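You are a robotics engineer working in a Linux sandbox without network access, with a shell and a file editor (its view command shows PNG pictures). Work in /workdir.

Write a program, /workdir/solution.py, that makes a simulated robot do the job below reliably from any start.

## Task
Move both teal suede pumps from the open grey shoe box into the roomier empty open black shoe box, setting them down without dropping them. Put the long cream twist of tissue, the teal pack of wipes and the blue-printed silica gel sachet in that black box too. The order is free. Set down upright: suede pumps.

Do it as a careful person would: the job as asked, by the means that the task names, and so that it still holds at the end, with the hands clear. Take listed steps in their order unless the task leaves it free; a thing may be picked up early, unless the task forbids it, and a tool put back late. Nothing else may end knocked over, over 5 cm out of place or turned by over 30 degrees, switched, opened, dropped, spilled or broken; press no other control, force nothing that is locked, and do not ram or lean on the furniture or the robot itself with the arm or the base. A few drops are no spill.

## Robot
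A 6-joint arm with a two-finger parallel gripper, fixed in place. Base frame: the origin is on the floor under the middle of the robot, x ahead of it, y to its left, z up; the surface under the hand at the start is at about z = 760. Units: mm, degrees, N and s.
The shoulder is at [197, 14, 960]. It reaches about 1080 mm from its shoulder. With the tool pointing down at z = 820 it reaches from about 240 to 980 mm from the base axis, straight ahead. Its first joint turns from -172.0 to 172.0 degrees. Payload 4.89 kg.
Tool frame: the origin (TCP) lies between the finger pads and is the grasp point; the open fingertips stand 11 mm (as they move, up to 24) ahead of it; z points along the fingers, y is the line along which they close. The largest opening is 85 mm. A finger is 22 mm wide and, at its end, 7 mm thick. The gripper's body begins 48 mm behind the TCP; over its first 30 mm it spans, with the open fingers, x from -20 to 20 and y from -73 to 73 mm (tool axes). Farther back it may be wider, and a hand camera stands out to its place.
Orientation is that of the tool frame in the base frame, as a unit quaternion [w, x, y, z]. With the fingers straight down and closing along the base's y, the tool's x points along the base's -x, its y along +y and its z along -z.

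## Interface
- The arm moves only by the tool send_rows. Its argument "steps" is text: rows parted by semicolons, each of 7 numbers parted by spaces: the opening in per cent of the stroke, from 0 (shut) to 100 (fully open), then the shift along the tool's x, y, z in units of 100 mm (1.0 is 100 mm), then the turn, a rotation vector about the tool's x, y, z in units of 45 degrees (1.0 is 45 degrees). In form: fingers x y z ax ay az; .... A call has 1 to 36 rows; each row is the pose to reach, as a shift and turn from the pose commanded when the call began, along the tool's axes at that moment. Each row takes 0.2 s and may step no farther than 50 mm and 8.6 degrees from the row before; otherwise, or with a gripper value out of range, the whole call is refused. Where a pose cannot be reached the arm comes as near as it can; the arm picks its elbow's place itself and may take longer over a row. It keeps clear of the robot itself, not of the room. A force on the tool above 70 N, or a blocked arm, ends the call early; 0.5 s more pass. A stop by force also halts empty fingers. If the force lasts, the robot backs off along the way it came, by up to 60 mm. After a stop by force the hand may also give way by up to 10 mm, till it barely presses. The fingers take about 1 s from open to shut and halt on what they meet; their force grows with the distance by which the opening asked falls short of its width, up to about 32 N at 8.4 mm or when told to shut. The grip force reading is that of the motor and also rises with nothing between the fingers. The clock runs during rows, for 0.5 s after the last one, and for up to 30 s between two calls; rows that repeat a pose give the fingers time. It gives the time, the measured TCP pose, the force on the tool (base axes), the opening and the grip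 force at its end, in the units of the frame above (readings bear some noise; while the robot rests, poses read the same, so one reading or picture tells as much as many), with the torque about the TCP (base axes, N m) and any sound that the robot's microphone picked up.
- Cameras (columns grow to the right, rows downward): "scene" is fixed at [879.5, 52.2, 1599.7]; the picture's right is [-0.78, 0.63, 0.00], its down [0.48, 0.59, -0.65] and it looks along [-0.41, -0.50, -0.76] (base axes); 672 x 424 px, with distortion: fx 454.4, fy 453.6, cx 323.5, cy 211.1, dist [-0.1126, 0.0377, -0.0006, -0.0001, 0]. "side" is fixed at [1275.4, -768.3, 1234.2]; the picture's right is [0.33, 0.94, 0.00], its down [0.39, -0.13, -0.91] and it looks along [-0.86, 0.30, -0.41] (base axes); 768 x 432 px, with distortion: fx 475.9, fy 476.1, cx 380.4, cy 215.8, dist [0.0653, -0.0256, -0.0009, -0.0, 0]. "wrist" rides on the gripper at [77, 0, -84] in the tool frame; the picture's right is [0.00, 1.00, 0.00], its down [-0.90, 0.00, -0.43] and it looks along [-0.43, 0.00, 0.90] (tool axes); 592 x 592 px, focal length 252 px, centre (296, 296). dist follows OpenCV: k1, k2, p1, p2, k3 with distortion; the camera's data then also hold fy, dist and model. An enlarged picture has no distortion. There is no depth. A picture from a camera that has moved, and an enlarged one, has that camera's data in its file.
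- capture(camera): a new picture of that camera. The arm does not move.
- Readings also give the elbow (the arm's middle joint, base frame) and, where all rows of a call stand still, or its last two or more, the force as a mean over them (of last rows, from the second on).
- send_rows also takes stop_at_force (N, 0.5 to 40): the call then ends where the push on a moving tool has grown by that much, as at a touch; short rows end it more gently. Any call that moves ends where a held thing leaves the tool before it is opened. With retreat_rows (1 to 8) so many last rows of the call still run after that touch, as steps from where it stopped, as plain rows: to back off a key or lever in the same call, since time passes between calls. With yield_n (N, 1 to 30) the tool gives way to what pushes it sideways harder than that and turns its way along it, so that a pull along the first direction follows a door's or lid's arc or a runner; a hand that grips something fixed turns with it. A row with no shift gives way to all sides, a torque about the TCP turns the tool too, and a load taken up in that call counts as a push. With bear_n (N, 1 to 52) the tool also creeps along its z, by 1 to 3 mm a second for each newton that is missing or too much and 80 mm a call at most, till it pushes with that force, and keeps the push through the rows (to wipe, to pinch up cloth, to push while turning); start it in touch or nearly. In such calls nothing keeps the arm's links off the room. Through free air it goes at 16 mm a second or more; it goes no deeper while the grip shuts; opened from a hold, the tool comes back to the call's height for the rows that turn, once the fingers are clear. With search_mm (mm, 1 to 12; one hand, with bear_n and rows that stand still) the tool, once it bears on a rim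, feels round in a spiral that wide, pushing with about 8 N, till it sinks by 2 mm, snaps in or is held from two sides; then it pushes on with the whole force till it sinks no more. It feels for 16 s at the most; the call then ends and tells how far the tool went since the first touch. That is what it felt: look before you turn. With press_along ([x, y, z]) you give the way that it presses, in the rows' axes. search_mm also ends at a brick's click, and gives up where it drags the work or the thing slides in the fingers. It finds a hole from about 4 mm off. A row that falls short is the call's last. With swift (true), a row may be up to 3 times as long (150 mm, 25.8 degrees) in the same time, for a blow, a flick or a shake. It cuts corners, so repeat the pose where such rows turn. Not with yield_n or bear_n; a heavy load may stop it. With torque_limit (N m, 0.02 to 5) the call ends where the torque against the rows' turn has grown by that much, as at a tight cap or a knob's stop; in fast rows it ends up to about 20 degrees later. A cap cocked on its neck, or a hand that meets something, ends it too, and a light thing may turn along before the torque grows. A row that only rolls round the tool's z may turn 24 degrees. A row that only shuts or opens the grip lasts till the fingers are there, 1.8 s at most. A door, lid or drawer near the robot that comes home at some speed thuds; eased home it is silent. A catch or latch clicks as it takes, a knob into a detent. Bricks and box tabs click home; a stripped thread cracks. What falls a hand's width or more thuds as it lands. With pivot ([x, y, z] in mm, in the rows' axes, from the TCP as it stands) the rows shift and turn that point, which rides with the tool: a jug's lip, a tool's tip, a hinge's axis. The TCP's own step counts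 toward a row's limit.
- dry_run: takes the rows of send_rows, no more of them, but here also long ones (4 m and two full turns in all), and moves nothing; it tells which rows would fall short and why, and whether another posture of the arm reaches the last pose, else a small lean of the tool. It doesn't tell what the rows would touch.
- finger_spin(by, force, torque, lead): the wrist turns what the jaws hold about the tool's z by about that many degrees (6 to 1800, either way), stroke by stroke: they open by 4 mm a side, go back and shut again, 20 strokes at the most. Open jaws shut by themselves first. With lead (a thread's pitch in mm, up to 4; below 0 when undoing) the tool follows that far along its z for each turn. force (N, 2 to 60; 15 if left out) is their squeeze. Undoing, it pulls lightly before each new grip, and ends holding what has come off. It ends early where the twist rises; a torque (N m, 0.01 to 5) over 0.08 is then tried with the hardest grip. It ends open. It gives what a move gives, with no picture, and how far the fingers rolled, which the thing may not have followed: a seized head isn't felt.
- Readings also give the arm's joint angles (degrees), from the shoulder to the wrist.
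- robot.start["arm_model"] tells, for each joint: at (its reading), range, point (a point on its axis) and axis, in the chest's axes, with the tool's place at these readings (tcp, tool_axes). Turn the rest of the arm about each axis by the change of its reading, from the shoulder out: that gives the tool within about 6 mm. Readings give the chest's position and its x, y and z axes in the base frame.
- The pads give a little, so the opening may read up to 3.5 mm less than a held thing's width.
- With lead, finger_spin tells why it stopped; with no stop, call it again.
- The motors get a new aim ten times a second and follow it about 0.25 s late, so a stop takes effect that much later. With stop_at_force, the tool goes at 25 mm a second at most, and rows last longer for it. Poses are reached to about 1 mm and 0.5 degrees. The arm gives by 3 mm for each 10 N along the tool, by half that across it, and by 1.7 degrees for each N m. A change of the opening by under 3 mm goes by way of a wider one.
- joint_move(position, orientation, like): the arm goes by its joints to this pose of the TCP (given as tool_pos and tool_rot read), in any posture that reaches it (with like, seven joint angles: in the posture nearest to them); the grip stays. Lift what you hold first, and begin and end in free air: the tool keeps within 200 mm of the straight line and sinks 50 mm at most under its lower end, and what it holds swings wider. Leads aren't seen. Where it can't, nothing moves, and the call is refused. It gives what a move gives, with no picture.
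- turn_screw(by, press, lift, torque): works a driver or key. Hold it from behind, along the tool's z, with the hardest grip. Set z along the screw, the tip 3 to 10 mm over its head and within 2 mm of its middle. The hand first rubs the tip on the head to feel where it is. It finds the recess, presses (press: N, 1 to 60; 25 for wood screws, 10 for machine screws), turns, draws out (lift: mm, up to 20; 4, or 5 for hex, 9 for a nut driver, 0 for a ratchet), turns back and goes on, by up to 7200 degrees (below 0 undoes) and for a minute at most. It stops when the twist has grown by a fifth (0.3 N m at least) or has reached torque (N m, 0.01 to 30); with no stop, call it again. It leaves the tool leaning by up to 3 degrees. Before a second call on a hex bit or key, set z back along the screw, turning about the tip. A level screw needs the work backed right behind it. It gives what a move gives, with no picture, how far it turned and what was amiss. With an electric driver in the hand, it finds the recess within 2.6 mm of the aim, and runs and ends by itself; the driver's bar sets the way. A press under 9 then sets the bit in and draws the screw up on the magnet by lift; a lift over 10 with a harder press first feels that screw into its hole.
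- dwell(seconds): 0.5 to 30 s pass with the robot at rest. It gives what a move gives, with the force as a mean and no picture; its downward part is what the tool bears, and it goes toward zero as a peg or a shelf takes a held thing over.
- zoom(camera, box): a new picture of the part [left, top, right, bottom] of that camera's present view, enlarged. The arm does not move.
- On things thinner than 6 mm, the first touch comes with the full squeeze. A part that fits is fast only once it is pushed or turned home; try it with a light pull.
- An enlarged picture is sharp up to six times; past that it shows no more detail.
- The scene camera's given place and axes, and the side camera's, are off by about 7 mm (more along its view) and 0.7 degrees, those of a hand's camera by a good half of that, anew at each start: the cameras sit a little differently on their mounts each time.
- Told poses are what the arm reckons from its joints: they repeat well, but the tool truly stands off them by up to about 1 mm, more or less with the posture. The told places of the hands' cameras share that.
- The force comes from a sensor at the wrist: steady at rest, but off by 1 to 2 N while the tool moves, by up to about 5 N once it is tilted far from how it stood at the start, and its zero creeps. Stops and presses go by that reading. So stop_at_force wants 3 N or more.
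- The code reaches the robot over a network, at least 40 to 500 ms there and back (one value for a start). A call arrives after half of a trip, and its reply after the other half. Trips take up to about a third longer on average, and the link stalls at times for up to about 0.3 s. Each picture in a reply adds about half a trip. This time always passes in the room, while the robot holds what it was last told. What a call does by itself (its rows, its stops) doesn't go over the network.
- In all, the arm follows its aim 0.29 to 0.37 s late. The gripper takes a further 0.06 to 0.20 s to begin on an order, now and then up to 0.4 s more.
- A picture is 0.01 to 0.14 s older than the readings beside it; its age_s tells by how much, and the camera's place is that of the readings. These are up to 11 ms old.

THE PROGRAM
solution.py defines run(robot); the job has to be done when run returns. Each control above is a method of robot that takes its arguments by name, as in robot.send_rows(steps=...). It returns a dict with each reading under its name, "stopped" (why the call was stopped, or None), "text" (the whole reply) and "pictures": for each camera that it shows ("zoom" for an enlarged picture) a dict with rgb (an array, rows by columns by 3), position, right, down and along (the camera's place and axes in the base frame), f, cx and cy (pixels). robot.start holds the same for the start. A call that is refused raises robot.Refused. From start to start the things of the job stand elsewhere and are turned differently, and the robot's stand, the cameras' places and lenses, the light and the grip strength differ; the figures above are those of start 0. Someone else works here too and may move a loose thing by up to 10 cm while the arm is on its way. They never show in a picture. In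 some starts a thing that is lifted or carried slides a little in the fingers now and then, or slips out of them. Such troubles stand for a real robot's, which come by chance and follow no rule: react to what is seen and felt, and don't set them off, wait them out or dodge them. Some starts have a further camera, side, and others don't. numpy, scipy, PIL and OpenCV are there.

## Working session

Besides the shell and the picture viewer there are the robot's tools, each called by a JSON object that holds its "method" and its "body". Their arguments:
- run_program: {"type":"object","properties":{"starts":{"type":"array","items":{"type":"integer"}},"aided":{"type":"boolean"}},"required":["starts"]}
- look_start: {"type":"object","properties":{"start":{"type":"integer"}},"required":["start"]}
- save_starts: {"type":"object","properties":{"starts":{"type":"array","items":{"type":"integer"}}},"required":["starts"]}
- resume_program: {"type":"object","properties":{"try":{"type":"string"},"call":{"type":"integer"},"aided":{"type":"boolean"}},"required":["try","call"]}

Start 0 reads:
time: 0.0
tool_pos: [247.8, -538.9, 1098.6]
tool_rot: [0.0, 0.001, 1.0, -0.001]
ft_force: [0.0, 0.0, 0.0]
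wrist_torque: [0.0, 0.0, 0.0]
grip_width: 85.1
grip_force: 0.2
joint angles: [-84.4, 8.7, 0.0, 87.1, 96.0, 90.0, -84.3]
elbow: [73.0, -62.9, 1380.0]
chest position: [-0.1, 0.1, 960.0]
chest axes: [[1.0, 0.0, 0.0], [0.0, 1.0, 0.0], [0.0, 0.0, 1.0]]
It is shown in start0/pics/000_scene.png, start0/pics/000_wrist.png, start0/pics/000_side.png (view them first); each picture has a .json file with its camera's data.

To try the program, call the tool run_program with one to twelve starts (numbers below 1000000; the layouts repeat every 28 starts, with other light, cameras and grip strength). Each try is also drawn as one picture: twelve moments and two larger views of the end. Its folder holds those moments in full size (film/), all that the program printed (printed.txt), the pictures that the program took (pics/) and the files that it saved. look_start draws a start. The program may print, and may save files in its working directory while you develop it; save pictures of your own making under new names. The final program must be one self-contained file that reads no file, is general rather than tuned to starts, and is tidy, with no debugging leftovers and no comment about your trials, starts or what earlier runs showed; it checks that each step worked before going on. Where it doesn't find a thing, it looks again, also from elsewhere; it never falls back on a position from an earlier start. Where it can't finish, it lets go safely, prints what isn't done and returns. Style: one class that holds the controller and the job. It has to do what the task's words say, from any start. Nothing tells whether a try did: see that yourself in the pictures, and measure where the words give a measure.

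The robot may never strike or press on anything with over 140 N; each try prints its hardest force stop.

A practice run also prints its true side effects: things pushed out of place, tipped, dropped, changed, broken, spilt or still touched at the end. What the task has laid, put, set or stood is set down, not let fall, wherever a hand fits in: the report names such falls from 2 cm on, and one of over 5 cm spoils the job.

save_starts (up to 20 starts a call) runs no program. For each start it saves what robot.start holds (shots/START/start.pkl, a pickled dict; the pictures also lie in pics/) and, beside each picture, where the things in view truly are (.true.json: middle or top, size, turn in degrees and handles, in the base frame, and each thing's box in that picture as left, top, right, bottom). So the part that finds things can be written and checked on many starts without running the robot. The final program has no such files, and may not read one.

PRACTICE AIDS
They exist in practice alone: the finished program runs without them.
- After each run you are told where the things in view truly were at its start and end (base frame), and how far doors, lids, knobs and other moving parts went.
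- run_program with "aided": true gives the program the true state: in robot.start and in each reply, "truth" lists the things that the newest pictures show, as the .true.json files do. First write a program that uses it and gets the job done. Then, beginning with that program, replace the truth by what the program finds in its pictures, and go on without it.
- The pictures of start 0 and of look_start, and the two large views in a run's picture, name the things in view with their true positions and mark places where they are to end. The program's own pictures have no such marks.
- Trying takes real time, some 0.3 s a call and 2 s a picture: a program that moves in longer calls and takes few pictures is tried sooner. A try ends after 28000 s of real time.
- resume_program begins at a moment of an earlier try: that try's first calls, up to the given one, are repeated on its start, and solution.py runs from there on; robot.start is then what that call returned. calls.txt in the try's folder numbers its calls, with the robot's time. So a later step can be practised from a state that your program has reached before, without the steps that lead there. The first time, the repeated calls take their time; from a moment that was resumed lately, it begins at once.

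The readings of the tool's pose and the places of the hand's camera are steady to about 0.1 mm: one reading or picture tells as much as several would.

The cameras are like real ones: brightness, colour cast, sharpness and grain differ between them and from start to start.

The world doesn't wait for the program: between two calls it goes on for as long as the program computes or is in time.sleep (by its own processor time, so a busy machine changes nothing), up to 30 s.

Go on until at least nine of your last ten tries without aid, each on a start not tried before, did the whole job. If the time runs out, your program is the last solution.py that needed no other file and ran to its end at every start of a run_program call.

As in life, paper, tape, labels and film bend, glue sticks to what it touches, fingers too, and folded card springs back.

```bash
cd /workdir; ls -la . start0 start0/pics; cat start0/pics/*.json; nproc; python3 -c "import cv2, scipy, numpy; print(cv2.__version__, scipy.__version__, numpy.__version__)"; pip list 2>/dev/null
```

```text
.:
total 16
drwxr-xr-x  4 agent agent 4096 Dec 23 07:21 .
drwxr-xr-x 22 root  root  4096 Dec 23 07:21 ..
drwxr-xr-x  2 agent agent 4096 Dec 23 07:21 pics
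drwxr-xr-x  3 agent agent 4096 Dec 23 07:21 start0

start0:
total 12
drwxr-xr-x 3 agent agent 4096 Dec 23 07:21 .
drwxr-xr-x 4 agent agent 4096 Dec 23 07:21 ..
drwxr-xr-x 2 agent agent 4096 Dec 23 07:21 pics

start0/pics:
total 1416
drwxr-xr-x 2 agent agent   4096 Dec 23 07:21 .
drwxr-xr-x 3 agent agent   4096 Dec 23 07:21 ..
-rw-r--r-- 1 agent agent    275 Jan  1  1970 000_scene.json
-rw-r--r-- 1 agent agent 465279 Jan  1  1970 000_scene.png
-rw-r--r-- 1 agent agent    272 Jan  1  1970 000_side.json
-rw-r--r-- 1 agent agent 508004 Jan  1  1970 000_side.png
-rw-r--r-- 1 agent agent    196 Jan  1  1970 000_wrist.json
-rw-r--r-- 1 agent agent 448814 Jan  1  1970 000_wrist.png
{"position": [879.5, 52.2, 1599.7], "right": [-0.7771, 0.6294, 0.0], "down": [0.4784, 0.5907, -0.6498], "along": [-0.4089, -0.5049, -0.7601], "f": 454.4, "cx": 323.5, "cy": 211.1, "fy": 453.6, "dist": [-0.1126, 0.0377, -0.0006, -0.0001, 0], "model": "radial", "age_s": 0.073}{"position": [1275.4, -768.3, 1234.2], "right": [0.3269, 0.945, 0.0], "down": [0.3855, -0.1334, -0.913], "along": [-0.8629, 0.2985, -0.4079], "f": 475.9, "cx": 380.4, "cy": 215.8, "fy": 476.1, "dist": [0.0653, -0.0256, -0.0009, -0.0, 0], "model": "radial", "age_s": 0.089}{"position": [170.6, -538.4, 1182.6], "right": [0.0026, 1.0, -0.0023], "down": [0.9024, -0.0014, 0.4307], "along": [0.4307, -0.0032, -0.9024], "f": 252.5, "cx": 296.0, "cy": 296.0, "age_s": 0.023}2
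4.12.0 1.16.1 2.3.5
```

View /workdir/start0/pics/000_scene.png

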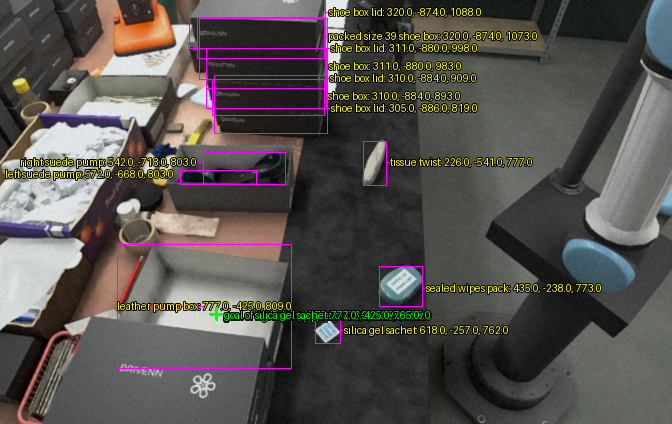

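View /workdir/start0/pics/000_wrist.png

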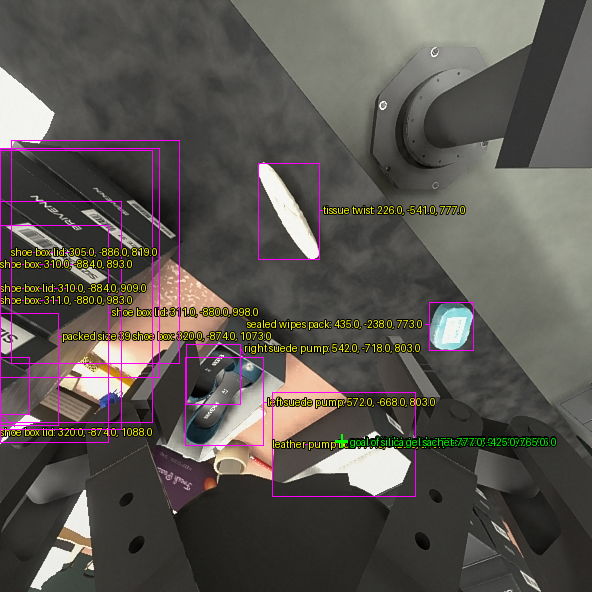

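View /workdir/start0/pics/000_side.png

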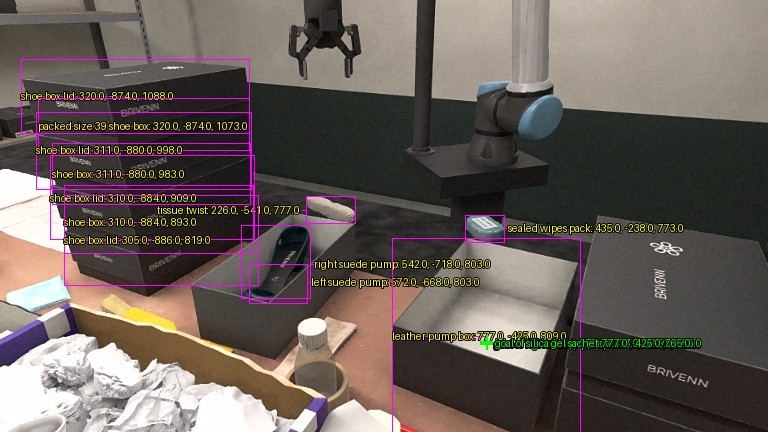

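{"method": "save_starts", "body": {"starts": [0,1,2,3,4,5,6,7,8,9,10,11,12,13,14,15,16,17,18,19]}}

```text
shots/0: start.pkl, pics/000_scene.true.json, pics/000_wrist.true.json, pics/000_side.true.json
shots/1: start.pkl, pics/000_scene.true.json, pics/000_wrist.true.json, pics/000_side.true.json
shots/2: start.pkl, pics/000_scene.true.json, pics/000_wrist.true.json, pics/000_side.true.json
shots/3: start.pkl, pics/000_scene.true.json, pics/000_wrist.true.json, pics/000_side.true.json
shots/4: start.pkl, pics/000_scene.true.json, pics/000_wrist.true.json, pics/000_side.true.json
shots/5: start.pkl, pics/000_scene.true.json, pics/000_wrist.true.json, pics/000_side.true.json
shots/6: start.pkl, pics/000_scene.true.json, pics/000_wrist.true.json, pics/000_side.true.json
shots/7: start.pkl, pics/000_scene.true.json, pics/000_wrist.true.json, pics/000_side.true.json
shots/8: start.pkl, pics/000_scene.true.json, pics/000_wrist.true.json, pics/000_side.true.json
shots/9: start.pkl, pics/000_scene.true.json, pics/000_wrist.true.json, pics/000_side.true.json
shots/10: start.pkl, pics/000_scene.true.json, pics/000_wrist.true.json, pics/000_side.true.json
shots/11: start.pkl, pics/000_scene.true.json, pics/000_wrist.true.json, pics/000_side.true.json
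shots/12: start.pkl, pics/000_scene.true.json, pics/000_wrist.true.json, pics/000_side.true.json
shots/13: start.pkl, pics/000_scene.true.json, pics/000_wrist.true.json, pics/000_side.true.json
shots/14: start.pkl, pics/000_scene.true.json, pics/000_wrist.true.json, pics/000_side.true.json
shots/15: start.pkl, pics/000_scene.true.json, pics/000_wrist.true.json, pics/000_side.true.json
shots/16: start.pkl, pics/000_scene.true.json, pics/000_wrist.true.json, pics/000_side.true.json
shots/17: start.pkl, pics/000_scene.true.json, pics/000_wrist.true.json, pics/000_side.true.json
shots/18: start.pkl, pics/000_scene.true.json, pics/000_wrist.true.json, pics/000_side.true.json
shots/19: start.pkl, pics/000_scene.true.json, pics/000_wrist.true.json, pics/000_side.true.json
```

```bash
cd /workdir; ls shots shots/0 shots/0/pics; cat shots/0/pics/000_scene.true.json; echo; python3 -c "
import pickle
d=pickle.load(open('shots/0/start.pkl','rb'))
for k,v in d.items():
    if k=='pictures':
        for c,p in v.items(): print(c,{a:(b.shape if a=='rgb' else b) for a,b in p.items()})
    else: print(k,':',v)
"
```

```text
shots:
0
1
10
11
12
13
14
15
16
17
18
19
2
3
4
5
6
7
8
9

shots/0:
pics
start.pkl

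shots/0/pics:
000_scene.json
000_scene.png
000_scene.true.json
000_side.json
000_side.png
000_side.true.json
000_wrist.json
000_wrist.png
000_wrist.true.json
{"time_s": 0.0, "things": [{"name": "left suede pump", "centre": [572.0, -668.0, 803.0], "size": [72.0, 251.0, 81.0], "yaw": 52.0, "tilt": 0, "foot_top_z": [762.0, 844.0], "box": [180, 170, 256, 184]}, {"name": "black shoe box", "top": [777.0, -425.0, 762.0], "size": [174.0, 274.0], "yaw": -138.0}, {"name": "right suede pump", "centre": [542.0, -718.0, 803.0], "size": [72.0, 251.0, 81.0], "yaw": -128.0, "tilt": 0, "foot_top_z": [762.0, 844.0], "box": [203, 152, 285, 184]}, {"name": "tissue twist", "centre": [226.0, -541.0, 777.0], "size": [160.0, 33.0, 34.0], "yaw": -150.0, "tilt": 0, "foot_top_z": [760.0, 794.0], "box": [363, 141, 386, 185]}, {"name": "leather pump box", "centre": [777.0, -425.0, 809.0], "size": [183.0, 283.0, 97.0], "yaw": -138.0, "tilt": 0, "foot_top_z": [760.0, 857.0], "box": [117, 244, 291, 368]}, {"name": "sealed wipes pack", "centre": [435.0, -238.0, 773.0], "size": [94.0, 66.0, 26.0], "yaw": 2.0, "tilt": 0, "foot_top_z": [760.0, 786.0], "box": [379, 266, 422, 306]}, {"name": "silica gel sachet", "centre": [618.0, -257.0, 762.0], "size": [34.0, 36.0, 4.0], "yaw": 89.0, "tilt": 0, "foot_top_z": [760.0, 764.0], "box": [315, 320, 340, 343]}, {"name": "shoe box lid", "centre": [320.0, -874.0, 1088.0], "size": [190.0, 290.0, 62.0], "yaw": -135.0, "tilt": 0, "foot_top_z": [1057.0, 1119.0], "box": [189, -19, 325, 48]}, {"name": "packed size 39 shoe box", "centre": [320.0, -874.0, 1073.0], "size": [183.0, 283.0, 87.0], "yaw": -135.0, "tilt": 0, "foot_top_z": [1029.0, 1117.0], "box": [197, 17, 324, 58]}, {"name": "shoe box lid", "centre": [311.0, -880.0, 998.0], "size": [190.0, 290.0, 62.0], "yaw": -135.0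, "tilt": 0, "foot_top_z": [967.0, 1029.0], "box": [199, 18, 327, 79]}, {"name": "shoe box", "centre": [311.0, -880.0, 983.0], "size": [183.0, 283.0, 87.0], "yaw": -135.0, "tilt": 0, "foot_top_z": [939.0, 1027.0], "box": [206, 48, 325, 88]}, {"name": "shoe box lid", "centre": [310.0, -884.0, 909.0], "size": [190.0, 290.0, 62.0], "yaw": -135.0, "tilt": 0, "foot_top_z": [878.0, 940.0], "box": [206, 48, 326, 108]}, {"name": "shoe box", "centre": [310.0, -884.0, 893.0], "size": [183.0, 283.0, 87.0], "yaw": -135.0, "tilt": 0, "foot_top_z": [850.0, 937.0], "box": [212, 79, 324, 115]}, {"name": "shoe box lid", "centre": [305.0, -886.0, 819.0], "size": [190.0, 290.0, 62.0], "yaw": -136.0, "tilt": 0, "foot_top_z": [788.0, 850.0], "box": [214, 75, 327, 133]}]}
stopped : None
text : time: 0.0
tool_pos: [247.8, -538.9, 1098.6]
tool_rot: [0.0, 0.001, 1.0, -0.001]
ft_force: [0.0, 0.0, 0.0]
wrist_torque: [0.0, 0.0, 0.0]
grip_width: 85.1
grip_force: 0.2
joint angles: [-84.4, 8.7, 0.0, 87.1, 96.0, 90.0, -84.3]
elbow: [73.0, -62.9, 1380.0]
chest position: [-0.1, 0.1, 960.0]
chest axes: [[1.0, 0.0, 0.0], [0.0, 1.0, 0.0], [0.0, 0.0, 1.0]]
time : 0.0
tool_pos : [247.8, -538.9, 1098.6]
tool_rot : [0.0, 0.001, 1.0, -0.001]
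ft_force : [0.0, 0.0, 0.0]
wrist_torque : [0.0, 0.0, 0.0]
grip_width : 85.1
grip_force : 0.2
joint angles : [-84.4, 8.7, 0.0, 87.1, 96.0, 90.0, -84.3]
elbow : [73.0, -62.9, 1380.0]
chest position : [-0.1, 0.1, 960.0]
chest axes : [[1.0, 0.0, 0.0], [0.0, 1.0, 0.0], [0.0, 0.0, 1.0]]
scene {'position': array([ 879.5,   52.2, 1599.7]), 'right': array([-0.7771,  0.6294,  0.    ]), 'down': array([ 0.4784,  0.5907, -0.6498]), 'along': array([-0.4089, -0.5049, -0.7601]), 'f': 454.4, 'cx': 323.5, 'cy': 211.1, 'fy': 453.6, 'dist': array([-1.126e-01,  3.770e-02, -6.000e-04, -1.000e-04,  0.000e+00]), 'model': 'radial', 'age_s': 0.073, 'rgb': (424, 672, 3)}
wrist {'position': array([ 170.6, -538.4, 1182.6]), 'right': array([ 0.0026,  1.    , -0.0023]), 'down': array([ 0.9024, -0.0014,  0.4307]), 'along': array([ 0.4307, -0.0032, -0.9024]), 'f': 252.5, 'cx': 296.0, 'cy': 296.0, 'age_s': 0.023, 'rgb': (592, 592, 3)}
side {'position': array([1275.4, -768.3, 1234.2]), 'right': array([0.3269, 0.945 , 0.    ]), 'down': array([ 0.3855, -0.1334, -0.913 ]), 'along': array([-0.8629,  0.2985, -0.4079]), 'f': 475.9, 'cx': 380.4, 'cy': 215.8, 'fy': 476.1, 'dist': array([ 0.0653, -0.0256, -0.0009, -0.    ,  0.    ]), 'model': 'radial', 'age_s': 0.089, 'rgb': (432, 768, 3)}
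arm_model : {'at': [-84.37, 8.72, 0.0, 87.12, 95.96, 90.0, -84.32], 'range': [[-170.0, 170.0], [-95.0, 112.0], [0.0, 0.0], [2.0, 164.0], [-66.0, 273.0], [-170.0, 170.0], [-175.0, 175.0]], 'point': [[60.0, 0.0, 0.0], [197.3, 13.5, 0.0], [197.3, 13.5, 0.0], [73.3, -63.4, 420.1], [111.5, -451.5, 380.2], [237.9, -439.0, 380.2], [247.8, -538.8, 280.4]], 'axis': [[0.0, 0.0, 1.0], [0.9952, 0.0981, 0.0], [0.0, 0.0, 0.0], [0.9952, 0.0981, 0.0], [-0.9952, -0.0981, 0.0], [-0.0981, 0.9952, -0.0022], [0.0002, -0.0021, -1.0]], 'slides': [False, False, False, False, False, False, False], 'tcp': [247.8, -539.1, 138.4], 'tool_axes': [[-1.0, 0.0009, -0.0002], [0.0009, 1.0, -0.0021], [0.0002, -0.0021, -1.0]]}
```

{"method": "save_starts", "body": {"starts": [20,21,22,23,24,25,26,27]}}

```text
shots/20: start.pkl, pics/000_scene.true.json, pics/000_wrist.true.json, pics/000_side.true.json
shots/21: start.pkl, pics/000_scene.true.json, pics/000_wrist.true.json, pics/000_side.true.json
shots/22: start.pkl, pics/000_scene.true.json, pics/000_wrist.true.json, pics/000_side.true.json
shots/23: start.pkl, pics/000_scene.true.json, pics/000_wrist.true.json, pics/000_side.true.json
shots/24: start.pkl, pics/000_scene.true.json, pics/000_wrist.true.json, pics/000_side.true.json
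shots/25: start.pkl, pics/000_scene.true.json, pics/000_wrist.true.json, pics/000_side.true.json
shots/26: start.pkl, pics/000_scene.true.json, pics/000_wrist.true.json, pics/000_side.true.json
shots/27: start.pkl, pics/000_scene.true.json, pics/000_wrist.true.json, pics/000_side.true.json
```

```bash
cd /workdir; mkdir -p dev; cat > dev/summ.py <<'E'
import pickle, json, glob, numpy as np, cv2
for s in range(28):
    d=pickle.load(open(f'shots/{s}/start.pkl','rb'))
    th={}
    for f in glob.glob(f'shots/{s}/pics/*.true.json'):
        for t in json.load(open(f))['things']:
            th.setdefault(t['name'],t)
    print(s, d['tool_pos'], d['joint angles'], list(d['pictures']), d['pictures']['scene']['position'], d['pictures']['scene']['rgb'].shape, d['pictures']['wrist']['rgb'].shape,d['pictures']['wrist']['f'], d['arm_model']['point'][:2], d['chest position'])
    for n,t in th.items():
        if 'lid' in n or n in('shoe box','black shoe box'): continue
        print('     ',n,t.get('centre',t.get('top')),t['size'],t['yaw'],t.get('tilt'))
E
python3 dev/summ.py
cat > dev/mont.py <<'E'
import pickle, numpy as np, cv2, sys
for cam in ['scene','wrist','side']:
  for k,rng in enumerate([range(0,9),range(9,18),range(18,28)]):
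    ims=[]
    for s in rng:
        d=pickle.load(open(f'shots/{s}/start.pkl','rb'))
        if cam not in d['pictures']: continue
        im=d['pictures'][cam]['rgb'][:,:,::-1].copy()
        im=cv2.resize(im,(672,424) if cam!='wrist' else (592,592))
        cv2.putText(im,str(s),(5,25),0,0.9,(0,255,255),2)
        ims.append(im)
    while len(ims)%3: ims.append(np.zeros_like(ims[0]))
    cv2.imwrite(f'dev/m_{cam}{k}.png',np.vstack([np.hstack(ims[i:i+3]) for i in range(0,len(ims),3)]))
E
python3 dev/mont.py
```

```text
0 [247.8, -538.9, 1098.6] [-84.4, 8.7, 0.0, 87.1, 96.0, 90.0, -84.3] ['scene', 'wrist', 'side'] [ 879.5   52.2 1599.7] (424, 672, 3) (592, 592, 3) 252.5 [[60.0, 0.0, 0.0], [197.3, 13.5, 0.0]] [-0.1, 0.1, 960.0]
      left suede pump [572.0, -668.0, 803.0] [72.0, 251.0, 81.0] 52.0 0
      right suede pump [542.0, -718.0, 803.0] [72.0, 251.0, 81.0] -128.0 0
      tissue twist [226.0, -541.0, 777.0] [160.0, 33.0, 34.0] -150.0 0
      leather pump box [777.0, -425.0, 809.0] [183.0, 283.0, 97.0] -138.0 0
      sealed wipes pack [435.0, -238.0, 773.0] [94.0, 66.0, 26.0] 2.0 0
      silica gel sachet [618.0, -257.0, 762.0] [34.0, 36.0, 4.0] 89.0 0
      packed size 39 shoe box [320.0, -874.0, 1073.0] [183.0, 283.0, 87.0] -135.0 0
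1 [420.1, -447.2, 1101.2] [-64.7, 9.2, 0.0, 86.1, 95.3, 90.0, -64.7] ['scene', 'wrist', 'side'] [ 981.  -115.9 1628.8] (424, 672, 3) (592, 592, 3) 252.5 [[60.0, 0.0, 0.0], [184.8, 59.0, 0.0]] [-0.1, -0.1, 960.1]
      left suede pump [537.0, -703.0, 803.0] [72.0, 251.0, 81.0] 52.0 0
      right suede pump [506.0, -753.0, 803.0] [72.0, 251.0, 81.0] -128.0 0
      tissue twist [194.0, -552.0, 777.0] [160.0, 33.0, 34.0] -130.0 0
      leather pump box [634.0, -452.0, 809.0] [183.0, 283.0, 97.0] -42.0 0
      sealed wipes pack [425.0, -382.0, 773.0] [94.0, 66.0, 26.0] -99.0 0
      silica gel sachet [636.0, -177.0, 762.0] [34.0, 36.0, 4.0] 64.0 0
2 [110.0, -549.7, 1127.8] [-98.9, 5.9, 0.0, 86.0, 92.0, 90.0, -98.9] ['scene', 'wrist', 'side'] [1160.9 -808.8 1418.5] (424, 672, 3) (592, 592, 3) 252.5 [[60.0, 0.0, 0.0], [196.4, -21.2, 0.0]] [0.1, 0.0, 960.1]
      left suede pump [536.0, -704.0, 803.0] [72.0, 251.0, 81.0] 52.0 0
      right suede pump [506.0, -753.0, 803.0] [72.0, 251.0, 81.0] -128.0 0
      tissue twist [342.0, -559.0, 777.0] [160.0, 33.0, 34.0] 39.0 0
      leather pump box [614.0, -477.0, 809.0] [183.0, 283.0, 97.0] 131.0 0
      sealed wipes pack [552.0, -172.0, 773.0] [94.0, 66.0, 26.0] -174.0 0
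      silica gel sachet [487.0, -223.0, 762.0] [34.0, 36.0, 4.0] 14.0 0
      packed size 39 shoe box [285.0, -910.0, 1073.0] [183.0, 283.0, 87.0] -135.0 0
3 [198.8, -535.4, 1073.9] [-89.5, 6.8, 0.0, 92.9, 99.6, 90.0, -89.5] ['scene', 'wrist', 'side'] [ 629.2  314.7 1502.6] (424, 672, 3) (592, 592, 3) 252.5 [[60.0, 0.0, 0.0], [198.0, 1.3, 0.0]] [-0.0, -0.1, 960.0]
      left suede pump [572.0, -597.0, 803.0] [72.0, 251.0, 81.0] 52.0 0
      right suede pump [542.0, -647.0, 803.0] [72.0, 251.0, 81.0] -128.0 0
      tissue twist [405.0, -286.0, 777.0] [160.0, 33.0, 34.0] 15.0 0
      leather pump box [777.0, -354.0, 809.0] [183.0, 283.0, 97.0] -137.0 0
      sealed wipes pack [503.0, -101.0, 773.0] [94.0, 66.0, 26.0] 45.0 0
      silica gel sachet [602.0, -233.0, 762.0] [34.0, 36.0, 4.0] -85.0 0
      packed size 39 shoe box [320.0, -804.0, 1073.0] [183.0, 283.0, 87.0] -135.0 0
4 [511.1, -229.4, 1175.6] [-42.2, -0.3, 0.0, 85.5, 85.1, 90.2, -42.3] ['scene', 'wrist', 'side'] [1143.8 -582.2 1608.3] (424, 672, 3) (592, 592, 3) 252.5 [[60.0, 0.0, 0.0], [152.8, 102.2, 0.0]] [0.1, 0.0, 960.0]
      left suede pump [572.0, -668.0, 803.0] [72.0, 251.0, 81.0] 52.0 0
      right suede pump [542.0, -718.0, 803.0] [72.0, 251.0, 81.0] -128.0 0
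      tissue twist [263.0, -496.0, 777.0] [160.0, 33.0, 34.0] -128.0 0
      leather pump box [731.0, -378.0, 809.0] [183.0, 283.0, 97.0] -136.0 0
      sealed wipes pack [603.0, -234.0, 773.0] [94.0, 66.0, 26.0] 41.0 0
      silica gel sachet [627.0, -93.0, 762.0] [34.0, 36.0, 4.0] -111.0 0
5 [392.2, -325.8, 1148.8] [-61.2, -6.2, 0.0, 95.0, 88.7, 90.0, -61.2] ['scene', 'wrist', 'side'] [ 496.6  240.7 1660. ] (424, 672, 3) (592, 592, 3) 252.5 [[60.0, 0.0, 0.0], [180.9, 66.6, 0.0]] [0.1, 0.1, 960.2]
      left suede pump [607.0, -633.0, 803.0] [72.0, 251.0, 81.0] 52.0 0
      right suede pump [577.0, -682.0, 803.0] [72.0, 251.0, 81.0] -128.0 0
      tissue twist [475.0, -258.0, 777.0] [160.0, 33.0, 34.0] -142.0 0
      leather pump box [813.0, -389.0, 809.0] [183.0, 283.0, 97.0] -137.0 0
      sealed wipes pack [592.0, -93.0, 773.0] [94.0, 66.0, 26.0] 128.0 0
      silica gel sachet [631.0, -297.0, 762.0] [34.0, 36.0, 4.0] -85.0 0
6 [566.1, -146.7, 1152.8] [-30.9, 2.4, 0.0, 86.0, 88.4, 90.0, -30.8] ['scene', 'wrist', 'side'] [-1.5000e+00 -7.0760e+02  1.6314e+03] (424, 672, 3) (592, 592, 3) 252.5 [[60.0, 0.0, 0.0], [131.0, 118.4, 0.0]] [0.1, -0.1, 960.1]
      left suede pump [536.0, -633.0, 803.0] [72.0, 251.0, 81.0] 52.0 0
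      right suede pump [506.0, -682.0, 803.0] [72.0, 251.0, 81.0] -128.0 0
      tissue twist [270.0, -562.0, 777.0] [160.0, 33.0, 34.0] -45.0 0
      leather pump box [742.0, -389.0, 809.0] [183.0, 283.0, 97.0] -137.0 0
      sealed wipes pack [485.0, -343.0, 773.0] [94.0, 66.0, 26.0] -55.0 0
      silica gel sachet [719.0, -73.0, 762.0] [34.0, 36.0, 4.0] -153.0 0
7 [553.0, -328.5, 1108.8] [-46.8, 11.7, 0.0, 82.0, 93.7, 90.0, -46.8] ['scene', 'wrist', 'side'] [ 867.  -842.  1665.6] (424, 672, 3) (592, 592, 3) 252.5 [[60.0, 0.0, 0.0], [160.5, 94.5, 0.0]] [0.0, -0.2, 960.0]
      left suede pump [572.0, -668.0, 803.0] [72.0, 251.0, 81.0] 52.0 0
      right suede pump [542.0, -718.0, 803.0] [72.0, 251.0, 81.0] -128.0 0
      tissue twist [287.0, -580.0, 777.0] [160.0, 33.0, 34.0] 31.0 0
      leather pump box [777.0, -425.0, 809.0] [183.0, 283.0, 97.0] -137.0 0
      sealed wipes pack [563.0, -231.0, 773.0] [94.0, 66.0, 26.0] 119.0 0
      silica gel sachet [525.0, -445.0, 762.0] [34.0, 36.0, 4.0] 61.0 0
8 [311.0, -374.3, 1150.8] [-73.4, -8.3, 0.0, 96.5, 88.2, 90.0, -73.5] ['scene', 'wrist', 'side'] [ 551.8  290.1 1663. ] (424, 672, 3) (592, 592, 3) 252.5 [[60.0, 0.0, 0.0], [192.3, 39.3, 0.0]] [0.2, -0.0, 960.2]
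      left suede pump [607.0, -633.0, 803.0] [72.0, 251.0, 81.0] 52.0 0
      right suede pump [577.0, -682.0, 803.0] [72.0, 251.0, 81.0] -128.0 0
      tissue twist [280.0, -364.0, 777.0] [160.0, 33.0, 34.0] -142.0 0
      leather pump box [813.0, -389.0, 809.0] [183.0, 283.0, 97.0] -137.0 0
      sealed wipes pack [561.0, -242.0, 773.0] [94.0, 66.0, 26.0] -38.0 0
      silica gel sachet [566.0, -85.0, 762.0] [34.0, 36.0, 4.0] 137.0 0
9 [130.4, -481.6, 1166.3] [-97.7, -3.1, 0.0, 89.6, 86.5, 90.0, -97.7] ['scene', 'wrist', 'side'] [ 897.9   -2.5 1594.1] (424, 672, 3) (592, 592, 3) 252.5 [[60.0, 0.0, 0.0], [196.8, -18.4, 0.0]] [-0.1, 0.2, 960.0]
      left suede pump [501.0, -668.0, 803.0] [72.0, 251.0, 81.0] 52.0 0
      right suede pump [471.0, -718.0, 803.0] [72.0, 251.0, 81.0] -128.0 0
      tissue twist [255.0, -581.0, 777.0] [160.0, 33.0, 34.0] -132.0 0
      leather pump box [661.0, -451.0, 809.0] [183.0, 283.0, 97.0] -116.0 0
      sealed wipes pack [320.0, -261.0, 773.0] [94.0, 66.0, 26.0] 28.0 0
      silica gel sachet [493.0, -158.0, 762.0] [34.0, 36.0, 4.0] 132.0 0
      packed size 39 shoe box [249.0, -874.0, 1073.0] [183.0, 283.0, 87.0] -135.0 0
10 [389.6, -184.7, 1108.1] [-50.0, -19.0, 0.0, 110.8, 91.8, 90.1, -49.9] ['scene', 'wrist', 'side'] [  832.6 -1044.   1457.2] (424, 672, 3) (592, 592, 3) 252.5 [[60.0, 0.0, 0.0], [165.7, 88.7, 0.0]] [0.2, 0.0, 960.2]
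      left suede pump [572.0, -597.0, 803.0] [72.0, 251.0, 81.0] 52.0 0
      right suede pump [542.0, -647.0, 803.0] [72.0, 251.0, 81.0] -128.0 0
      tissue twist [229.0, -376.0, 777.0] [160.0, 33.0, 34.0] 83.0 0
      leather pump box [777.0, -354.0, 809.0] [183.0, 283.0, 97.0] -137.0 0
      sealed wipes pack [487.0, -321.0, 773.0] [94.0, 66.0, 26.0] -139.0 0
      silica gel sachet [696.0, -75.0, 762.0] [34.0, 36.0, 4.0] 111.0 0
11 [561.3, -163.9, 1124.9] [-32.9, 2.5, 0.0, 90.1, 92.6, 90.0, -32.9] ['scene', 'wrist', 'side'] [-170.1 -630.9 1473.2] (424, 672, 3) (592, 592, 3) 252.5 [[60.0, 0.0, 0.0], [134.9, 115.9, 0.0]] [0.1, 0.1, 960.2]
      left suede pump [536.0, -633.0, 803.0] [72.0, 251.0, 81.0] 52.0 0
      right suede pump [506.0, -682.0, 803.0] [72.0, 251.0, 81.0] -128.0 0
      tissue twist [323.0, -466.0, 777.0] [160.0, 33.0, 34.0] -171.0 0
      leather pump box [742.0, -389.0, 809.0] [183.0, 283.0, 97.0] -137.0 0
      sealed wipes pack [537.0, -55.0, 773.0] [94.0, 66.0, 26.0] 175.0 0
      silica gel sachet [443.0, -384.0, 762.0] [34.0, 36.0, 4.0] 25.0 0
12 [290.8, -441.0, 1168.4] [-78.0, -1.6, 0.0, 87.9, 86.4, 90.0, -78.0] ['scene', 'wrist', 'side'] [  555.5 -1151.5  1542.6] (424, 672, 3) (592, 592, 3) 252.5 [[60.0, 0.0, 0.0], [195.0, 28.8, 0.0]] [-0.0, 0.1, 959.8]
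      left suede pump [607.0, -703.0, 803.0] [72.0, 251.0, 81.0] 52.0 0
      right suede pump [577.0, -753.0, 803.0] [72.0, 251.0, 81.0] -128.0 0
      tissue twist [528.0, -408.0, 777.0] [160.0, 33.0, 34.0] 138.0 0
      leather pump box [813.0, -460.0, 809.0] [183.0, 283.0, 97.0] -137.0 0
      sealed wipes pack [533.0, -240.0, 773.0] [94.0, 66.0, 26.0] -19.0 0
      silica gel sachet [715.0, -91.0, 762.0] [34.0, 36.0, 4.0] -32.0 0
13 [442.3, -116.4, 1078.1] [-36.6, -15.3, 0.0, 112.6, 97.2, 90.0, -36.5] ['scene', 'wrist', 'side'] [ 840.6  201.3 1586.8] (424, 672, 3) (592, 592, 3) 252.5 [[60.0, 0.0, 0.0], [142.2, 110.8, 0.0]] [0.1, -0.1, 960.0]
      left suede pump [607.0, -633.0, 803.0] [72.0, 251.0, 81.0] 52.0 0
      right suede pump [577.0, -682.0, 803.0] [72.0, 251.0, 81.0] -128.0 0
      tissue twist [311.0, -459.0, 777.0] [160.0, 33.0, 34.0] 179.0 0
      leather pump box [813.0, -389.0, 809.0] [183.0, 283.0, 97.0] -137.0 0
      sealed wipes pack [592.0, -270.0, 773.0] [94.0, 66.0, 26.0] 65.0 0
      silica gel sachet [605.0, -150.0, 762.0] [34.0, 36.0, 4.0] -110.0 0
14 [417.9, -265.4, 1155.5] [-54.1, -9.0, 0.0, 96.4, 87.3, 90.0, -54.2] ['scene', 'wrist', 'side'] [ 682.6  356.5 1600.5] (424, 672, 3) (592, 592, 3) 252.5 [[60.0, 0.0, 0.0], [171.8, 80.9, 0.0]] [0.2, -0.0, 959.9]
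      left suede pump [572.0, -668.0, 803.0] [72.0, 251.0, 81.0] 52.0 0
      right suede pump [542.0, -718.0, 803.0] [72.0, 251.0, 81.0] -128.0 0
      tissue twist [366.0, -292.0, 777.0] [160.0, 33.0, 34.0] 29.0 0
      leather pump box [704.0, -480.0, 809.0] [183.0, 283.0, 97.0] -133.0 0
      sealed wipes pack [321.0, -471.0, 773.0] [94.0, 66.0, 26.0] -81.0 0
      silica gel sachet [664.0, -104.0, 762.0] [34.0, 36.0, 4.0] 145.0 0
15 [585.8, -5.7, 1108.4] [-15.4, 2.4, 0.0, 92.6, 95.0, 90.0, -15.4] ['scene', 'wrist', 'side'] [-168.3 -511.  1533.5] (424, 672, 3) (592, 592, 3) 252.5 [[60.0, 0.0, 0.0], [96.7, 133.0, 0.0]] [0.1, -0.1, 960.1]
      left suede pump [572.0, -668.0, 803.0] [72.0, 251.0, 81.0] 52.0 0
      right suede pump [542.0, -718.0, 803.0] [72.0, 251.0, 81.0] -128.0 0
      tissue twist [285.0, -505.0, 777.0] [160.0, 33.0, 34.0] 79.0 0
      leather pump box [777.0, -425.0, 809.0] [183.0, 283.0, 97.0] -137.0 0
      sealed wipes pack [531.0, -327.0, 773.0] [94.0, 66.0, 26.0] 125.0 0
      silica gel sachet [655.0, -218.0, 762.0] [34.0, 36.0, 4.0] -59.0 0
16 [476.7, -331.8, 1113.1] [-53.1, 3.3, 0.0, 90.9, 94.3, 90.0, -53.1] ['scene', 'wrist', 'side'] [ 612.9  523.1 1813.5] (424, 672, 3) (592, 592, 3) 252.5 [[60.0, 0.0, 0.0], [170.4, 82.9, 0.0]] [-0.1, 0.0, 960.0]
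      left suede pump [572.0, -668.0, 803.0] [72.0, 251.0, 81.0] 52.0 0
      right suede pump [542.0, -718.0, 803.0] [72.0, 251.0, 81.0] -128.0 0
      tissue twist [318.0, -509.0, 777.0] [160.0, 33.0, 34.0] 92.0 0
      leather pump box [729.0, -487.0, 809.0] [183.0, 283.0, 97.0] -140.0 0
      sealed wipes pack [651.0, -245.0, 773.0] [94.0, 66.0, 26.0] -79.0 0
      silica gel sachet [714.0, -161.0, 762.0] [34.0, 36.0, 4.0] 61.0 0
17 [332.1, -451.1, 1144.5] [-73.6, 2.4, 0.0, 87.3, 89.6, 90.0, -73.6] ['scene', 'wrist', 'side'] [1.3555e+03 1.9000e+00 1.9328e+03] (424, 672, 3) (592, 592, 3) 252.5 [[60.0, 0.0, 0.0], [192.4, 38.9, 0.0]] [-0.0, -0.1, 960.0]
      left suede pump [572.0, -668.0, 803.0] [72.0, 251.0, 81.0] 52.0 0
      right suede pump [542.0, -718.0, 803.0] [72.0, 251.0, 81.0] -128.0 0
      tissue twist [283.0, -449.0, 777.0] [160.0, 33.0, 34.0] -72.0 0
      leather pump box [740.0, -455.0, 809.0] [183.0, 283.0, 97.0] -154.0 0
      sealed wipes pack [356.0, -294.0, 773.0] [94.0, 66.0, 26.0] -45.0 0
      silica gel sachet [616.0, -37.0, 762.0] [34.0, 36.0, 4.0] -160.0 0
      packed size 39 shoe box [320.0, -874.0, 1073.0] [183.0, 283.0, 87.0] -135.0 0
18 [519.8, -297.5, 1071.5] [-47.1, 6.1, 0.0, 94.1, 100.2, 89.9, -47.2] ['scene', 'wrist', 'side'] [-279.8 -466.2 1543.7] (424, 672, 3) (592, 592, 3) 252.5 [[60.0, 0.0, 0.0], [161.1, 94.0, 0.0]] [-0.0, 0.2, 960.0]
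      left suede pump [536.0, -704.0, 803.0] [72.0, 251.0, 81.0] 52.0 0
      right suede pump [506.0, -753.0, 803.0] [72.0, 251.0, 81.0] -128.0 0
      tissue twist [306.0, -591.0, 777.0] [160.0, 33.0, 34.0] 22.0 0
      leather pump box [642.0, -451.0, 809.0] [183.0, 283.0, 97.0] -37.0 0
      sealed wipes pack [319.0, -401.0, 773.0] [94.0, 66.0, 26.0] 114.0 0
      silica gel sachet [385.0, -285.0, 762.0] [34.0, 36.0, 4.0] -175.0 0
19 [548.3, -118.6, 1141.6] [-29.1, -1.1, 0.0, 91.3, 90.3, 90.0, -29.1] ['scene', 'wrist', 'side'] [  295.  -1098.1  1562.6] (424, 672, 3) (592, 592, 3) 252.5 [[60.0, 0.0, 0.0], [127.2, 120.6, 0.0]] [-0.0, 0.0, 960.0]
      left suede pump [501.0, -668.0, 803.0] [72.0, 251.0, 81.0] 52.0 0
      right suede pump [471.0, -718.0, 803.0] [72.0, 251.0, 81.0] -128.0 0
      tissue twist [234.0, -401.0, 777.0] [160.0, 33.0, 34.0] -49.0 0
      leather pump box [706.0, -436.0, 809.0] [183.0, 283.0, 97.0] -133.0 0
      sealed wipes pack [378.0, -231.0, 773.0] [94.0, 66.0, 26.0] 68.0 0
      silica gel sachet [496.0, -69.0, 762.0] [34.0, 36.0, 4.0] -5.0 0
20 [267.9, -492.8, 1148.9] [-81.7, 3.5, 0.0, 85.5, 89.0, 90.0, -81.6] ['scene', 'wrist', 'side'] [ 820.7  172.6 1564.6] (424, 672, 3) (592, 592, 3) 252.5 [[60.0, 0.0, 0.0], [196.5, 20.0, 0.0]] [0.1, -0.0, 960.0]
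      left suede pump [572.0, -668.0, 803.0] [72.0, 251.0, 81.0] 52.0 0
      right suede pump [542.0, -718.0, 803.0] [72.0, 251.0, 81.0] -128.0 0
      tissue twist [207.0, -525.0, 777.0] [160.0, 33.0, 34.0] -130.0 0
      leather pump box [777.0, -425.0, 809.0] [183.0, 283.0, 97.0] -137.0 0
      sealed wipes pack [485.0, -263.0, 773.0] [94.0, 66.0, 26.0] -3.0 0
      silica gel sachet [530.0, -119.0, 762.0] [34.0, 36.0, 4.0] 171.0 0
      packed size 39 shoe box [320.0, -874.0, 1073.0] [183.0, 283.0, 87.0] -135.0 0
21 [555.9, -73.4, 1090.0] [-23.9, -0.7, 0.0, 98.5, 97.8, 90.1, -23.9] ['scene', 'wrist', 'side'] [ 933.  -925.1 1624.3] (424, 672, 3) (592, 592, 3) 252.5 [[60.0, 0.0, 0.0], [115.9, 126.2, 0.0]] [-0.1, -0.1, 960.0]
      left suede pump [607.0, -633.0, 803.0] [72.0, 251.0, 81.0] 52.0 0
      right suede pump [577.0, -682.0, 803.0] [72.0, 251.0, 81.0] -128.0 0
      tissue twist [264.0, -480.0, 777.0] [160.0, 33.0, 34.0] -133.0 0
      leather pump box [813.0, -389.0, 809.0] [183.0, 283.0, 97.0] -137.0 0
      sealed wipes pack [567.0, -259.0, 773.0] [94.0, 66.0, 26.0] -141.0 0
      silica gel sachet [747.0, -102.0, 762.0] [34.0, 36.0, 4.0] -109.0 0
22 [377.1, -330.9, 1137.2] [-63.2, -7.3, 0.0, 97.7, 90.4, 90.0, -63.3] ['scene', 'wrist', 'side'] [ 637.  -985.5 1695.6] (424, 672, 3) (592, 592, 3) 252.5 [[60.0, 0.0, 0.0], [183.2, 62.2, 0.0]] [-0.1, -0.1, 960.0]
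      left suede pump [607.0, -633.0, 803.0] [72.0, 251.0, 81.0] 52.0 0
      right suede pump [577.0, -682.0, 803.0] [72.0, 251.0, 81.0] -128.0 0
      tissue twist [270.0, -510.0, 777.0] [160.0, 33.0, 34.0] -131.0 0
      leather pump box [813.0, -389.0, 809.0] [183.0, 283.0, 97.0] -137.0 0
      sealed wipes pack [579.0, -271.0, 773.0] [94.0, 66.0, 26.0] 50.0 0
      silica gel sachet [769.0, -51.0, 762.0] [34.0, 36.0, 4.0] 56.0 0
23 [97.6, -551.9, 1169.5] [-100.1, 6.2, 0.0, 79.6, 85.8, 90.0, -100.2] ['scene', 'wrist', 'side'] [ 506.2  589.7 1829.2] (424, 672, 3) (592, 592, 3) 252.5 [[60.0, 0.0, 0.0], [195.9, -24.2, 0.0]] [0.0, 0.1, 960.0]
      left suede pump [537.0, -703.0, 803.0] [72.0, 251.0, 81.0] 52.0 0
      right suede pump [506.0, -753.0, 803.0] [72.0, 251.0, 81.0] -128.0 0
      tissue twist [194.0, -442.0, 777.0] [160.0, 33.0, 34.0] -149.0 0
      leather pump box [742.0, -460.0, 809.0] [183.0, 283.0, 97.0] -137.0 0
      sealed wipes pack [470.0, -394.0, 773.0] [94.0, 66.0, 26.0] -124.0 0
      silica gel sachet [735.0, -163.0, 762.0] [34.0, 36.0, 4.0] -116.0 0
      packed size 39 shoe box [285.0, -910.0, 1073.0] [183.0, 283.0, 87.0] -135.0 0
24 [545.2, -15.8, 1169.2] [-17.9, -3.3, 0.0, 89.3, 86.0, 90.1, -17.9] ['scene', 'wrist', 'side'] [-385.9 -479.9 1918.4] (424, 672, 3) (592, 592, 3) 252.5 [[60.0, 0.0, 0.0], [102.3, 131.3, 0.0]] [-0.1, 0.2, 960.1]
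      left suede pump [537.0, -703.0, 803.0] [72.0, 251.0, 81.0] 52.0 0
      right suede pump [506.0, -753.0, 803.0] [72.0, 251.0, 81.0] -128.0 0
      tissue twist [289.0, -416.0, 777.0] [160.0, 33.0, 34.0] 46.0 0
      leather pump box [742.0, -460.0, 809.0] [183.0, 283.0, 97.0] -137.0 0
      sealed wipes pack [412.0, -554.0, 773.0] [94.0, 66.0, 26.0] -133.0 0
      silica gel sachet [560.0, -252.0, 762.0] [34.0, 36.0, 4.0] -165.0 0
25 [466.5, -155.2, 1085.2] [-38.9, -10.1, 0.0, 107.6, 97.4, 90.0, -38.9] ['scene', 'wrist', 'side'] [  331.  -1066.3  1541.7] (424, 672, 3) (592, 592, 3) 252.5 [[60.0, 0.0, 0.0], [146.6, 107.5, 0.0]] [0.1, -0.1, 959.9]
      left suede pump [536.0, -633.0, 803.0] [72.0, 251.0, 81.0] 52.0 0
      right suede pump [506.0, -682.0, 803.0] [72.0, 251.0, 81.0] -128.0 0
      tissue twist [323.0, -338.0, 777.0] [160.0, 33.0, 34.0] 89.0 0
      leather pump box [722.0, -401.0, 809.0] [183.0, 283.0, 97.0] 51.0 0
      sealed wipes pack [476.0, -103.0, 773.0] [94.0, 66.0, 26.0] 74.0 0
      silica gel sachet [531.0, -237.0, 762.0] [34.0, 36.0, 4.0] 8.0 0
26 [74.6, -555.8, 1109.3] [-102.5, 6.5, 0.0, 88.1, 94.7, 90.0, -102.5] ['scene', 'wrist', 'side'] [ 960.    36.8 1559.2] (424, 672, 3) (592, 592, 3) 252.5 [[60.0, 0.0, 0.0], [194.7, -29.8, 0.0]] [-0.1, 0.2, 960.0]
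      left suede pump [607.0, -704.0, 803.0] [72.0, 251.0, 81.0] 52.0 0
      right suede pump [577.0, -753.0, 803.0] [72.0, 251.0, 81.0] -128.0 0
      tissue twist [277.0, -598.0, 777.0] [160.0, 33.0, 34.0] 54.0 0
      leather pump box [812.0, -460.0, 809.0] [183.0, 283.0, 97.0] -138.0 0
      sealed wipes pack [511.0, -355.0, 773.0] [94.0, 66.0, 26.0] 161.0 0
      silica gel sachet [451.0, -238.0, 762.0] [34.0, 36.0, 4.0] -64.0 0
27 [555.6, -71.5, 1166.6] [-23.8, -1.2, 0.0, 87.8, 86.6, 89.9, -23.9] ['scene', 'wrist', 'side'] [-132.4 -658.1 1598.5] (424, 672, 3) (592, 592, 3) 252.5 [[60.0, 0.0, 0.0], [115.7, 126.3, 0.0]] [-0.1, -0.0, 960.1]
      left suede pump [572.0, -668.0, 803.0] [72.0, 251.0, 81.0] 52.0 0
      right suede pump [542.0, -718.0, 803.0] [72.0, 251.0, 81.0] -128.0 0
      tissue twist [308.0, -348.0, 777.0] [160.0, 33.0, 34.0] 61.0 0
      leather pump box [710.0, -434.0, 809.0] [183.0, 283.0, 97.0] 40.0 0
      sealed wipes pack [463.0, -249.0, 773.0] [94.0, 66.0, 26.0] -63.0 0
      silica gel sachet [715.0, -85.0, 762.0] [34.0, 36.0, 4.0] 7.0 0
```

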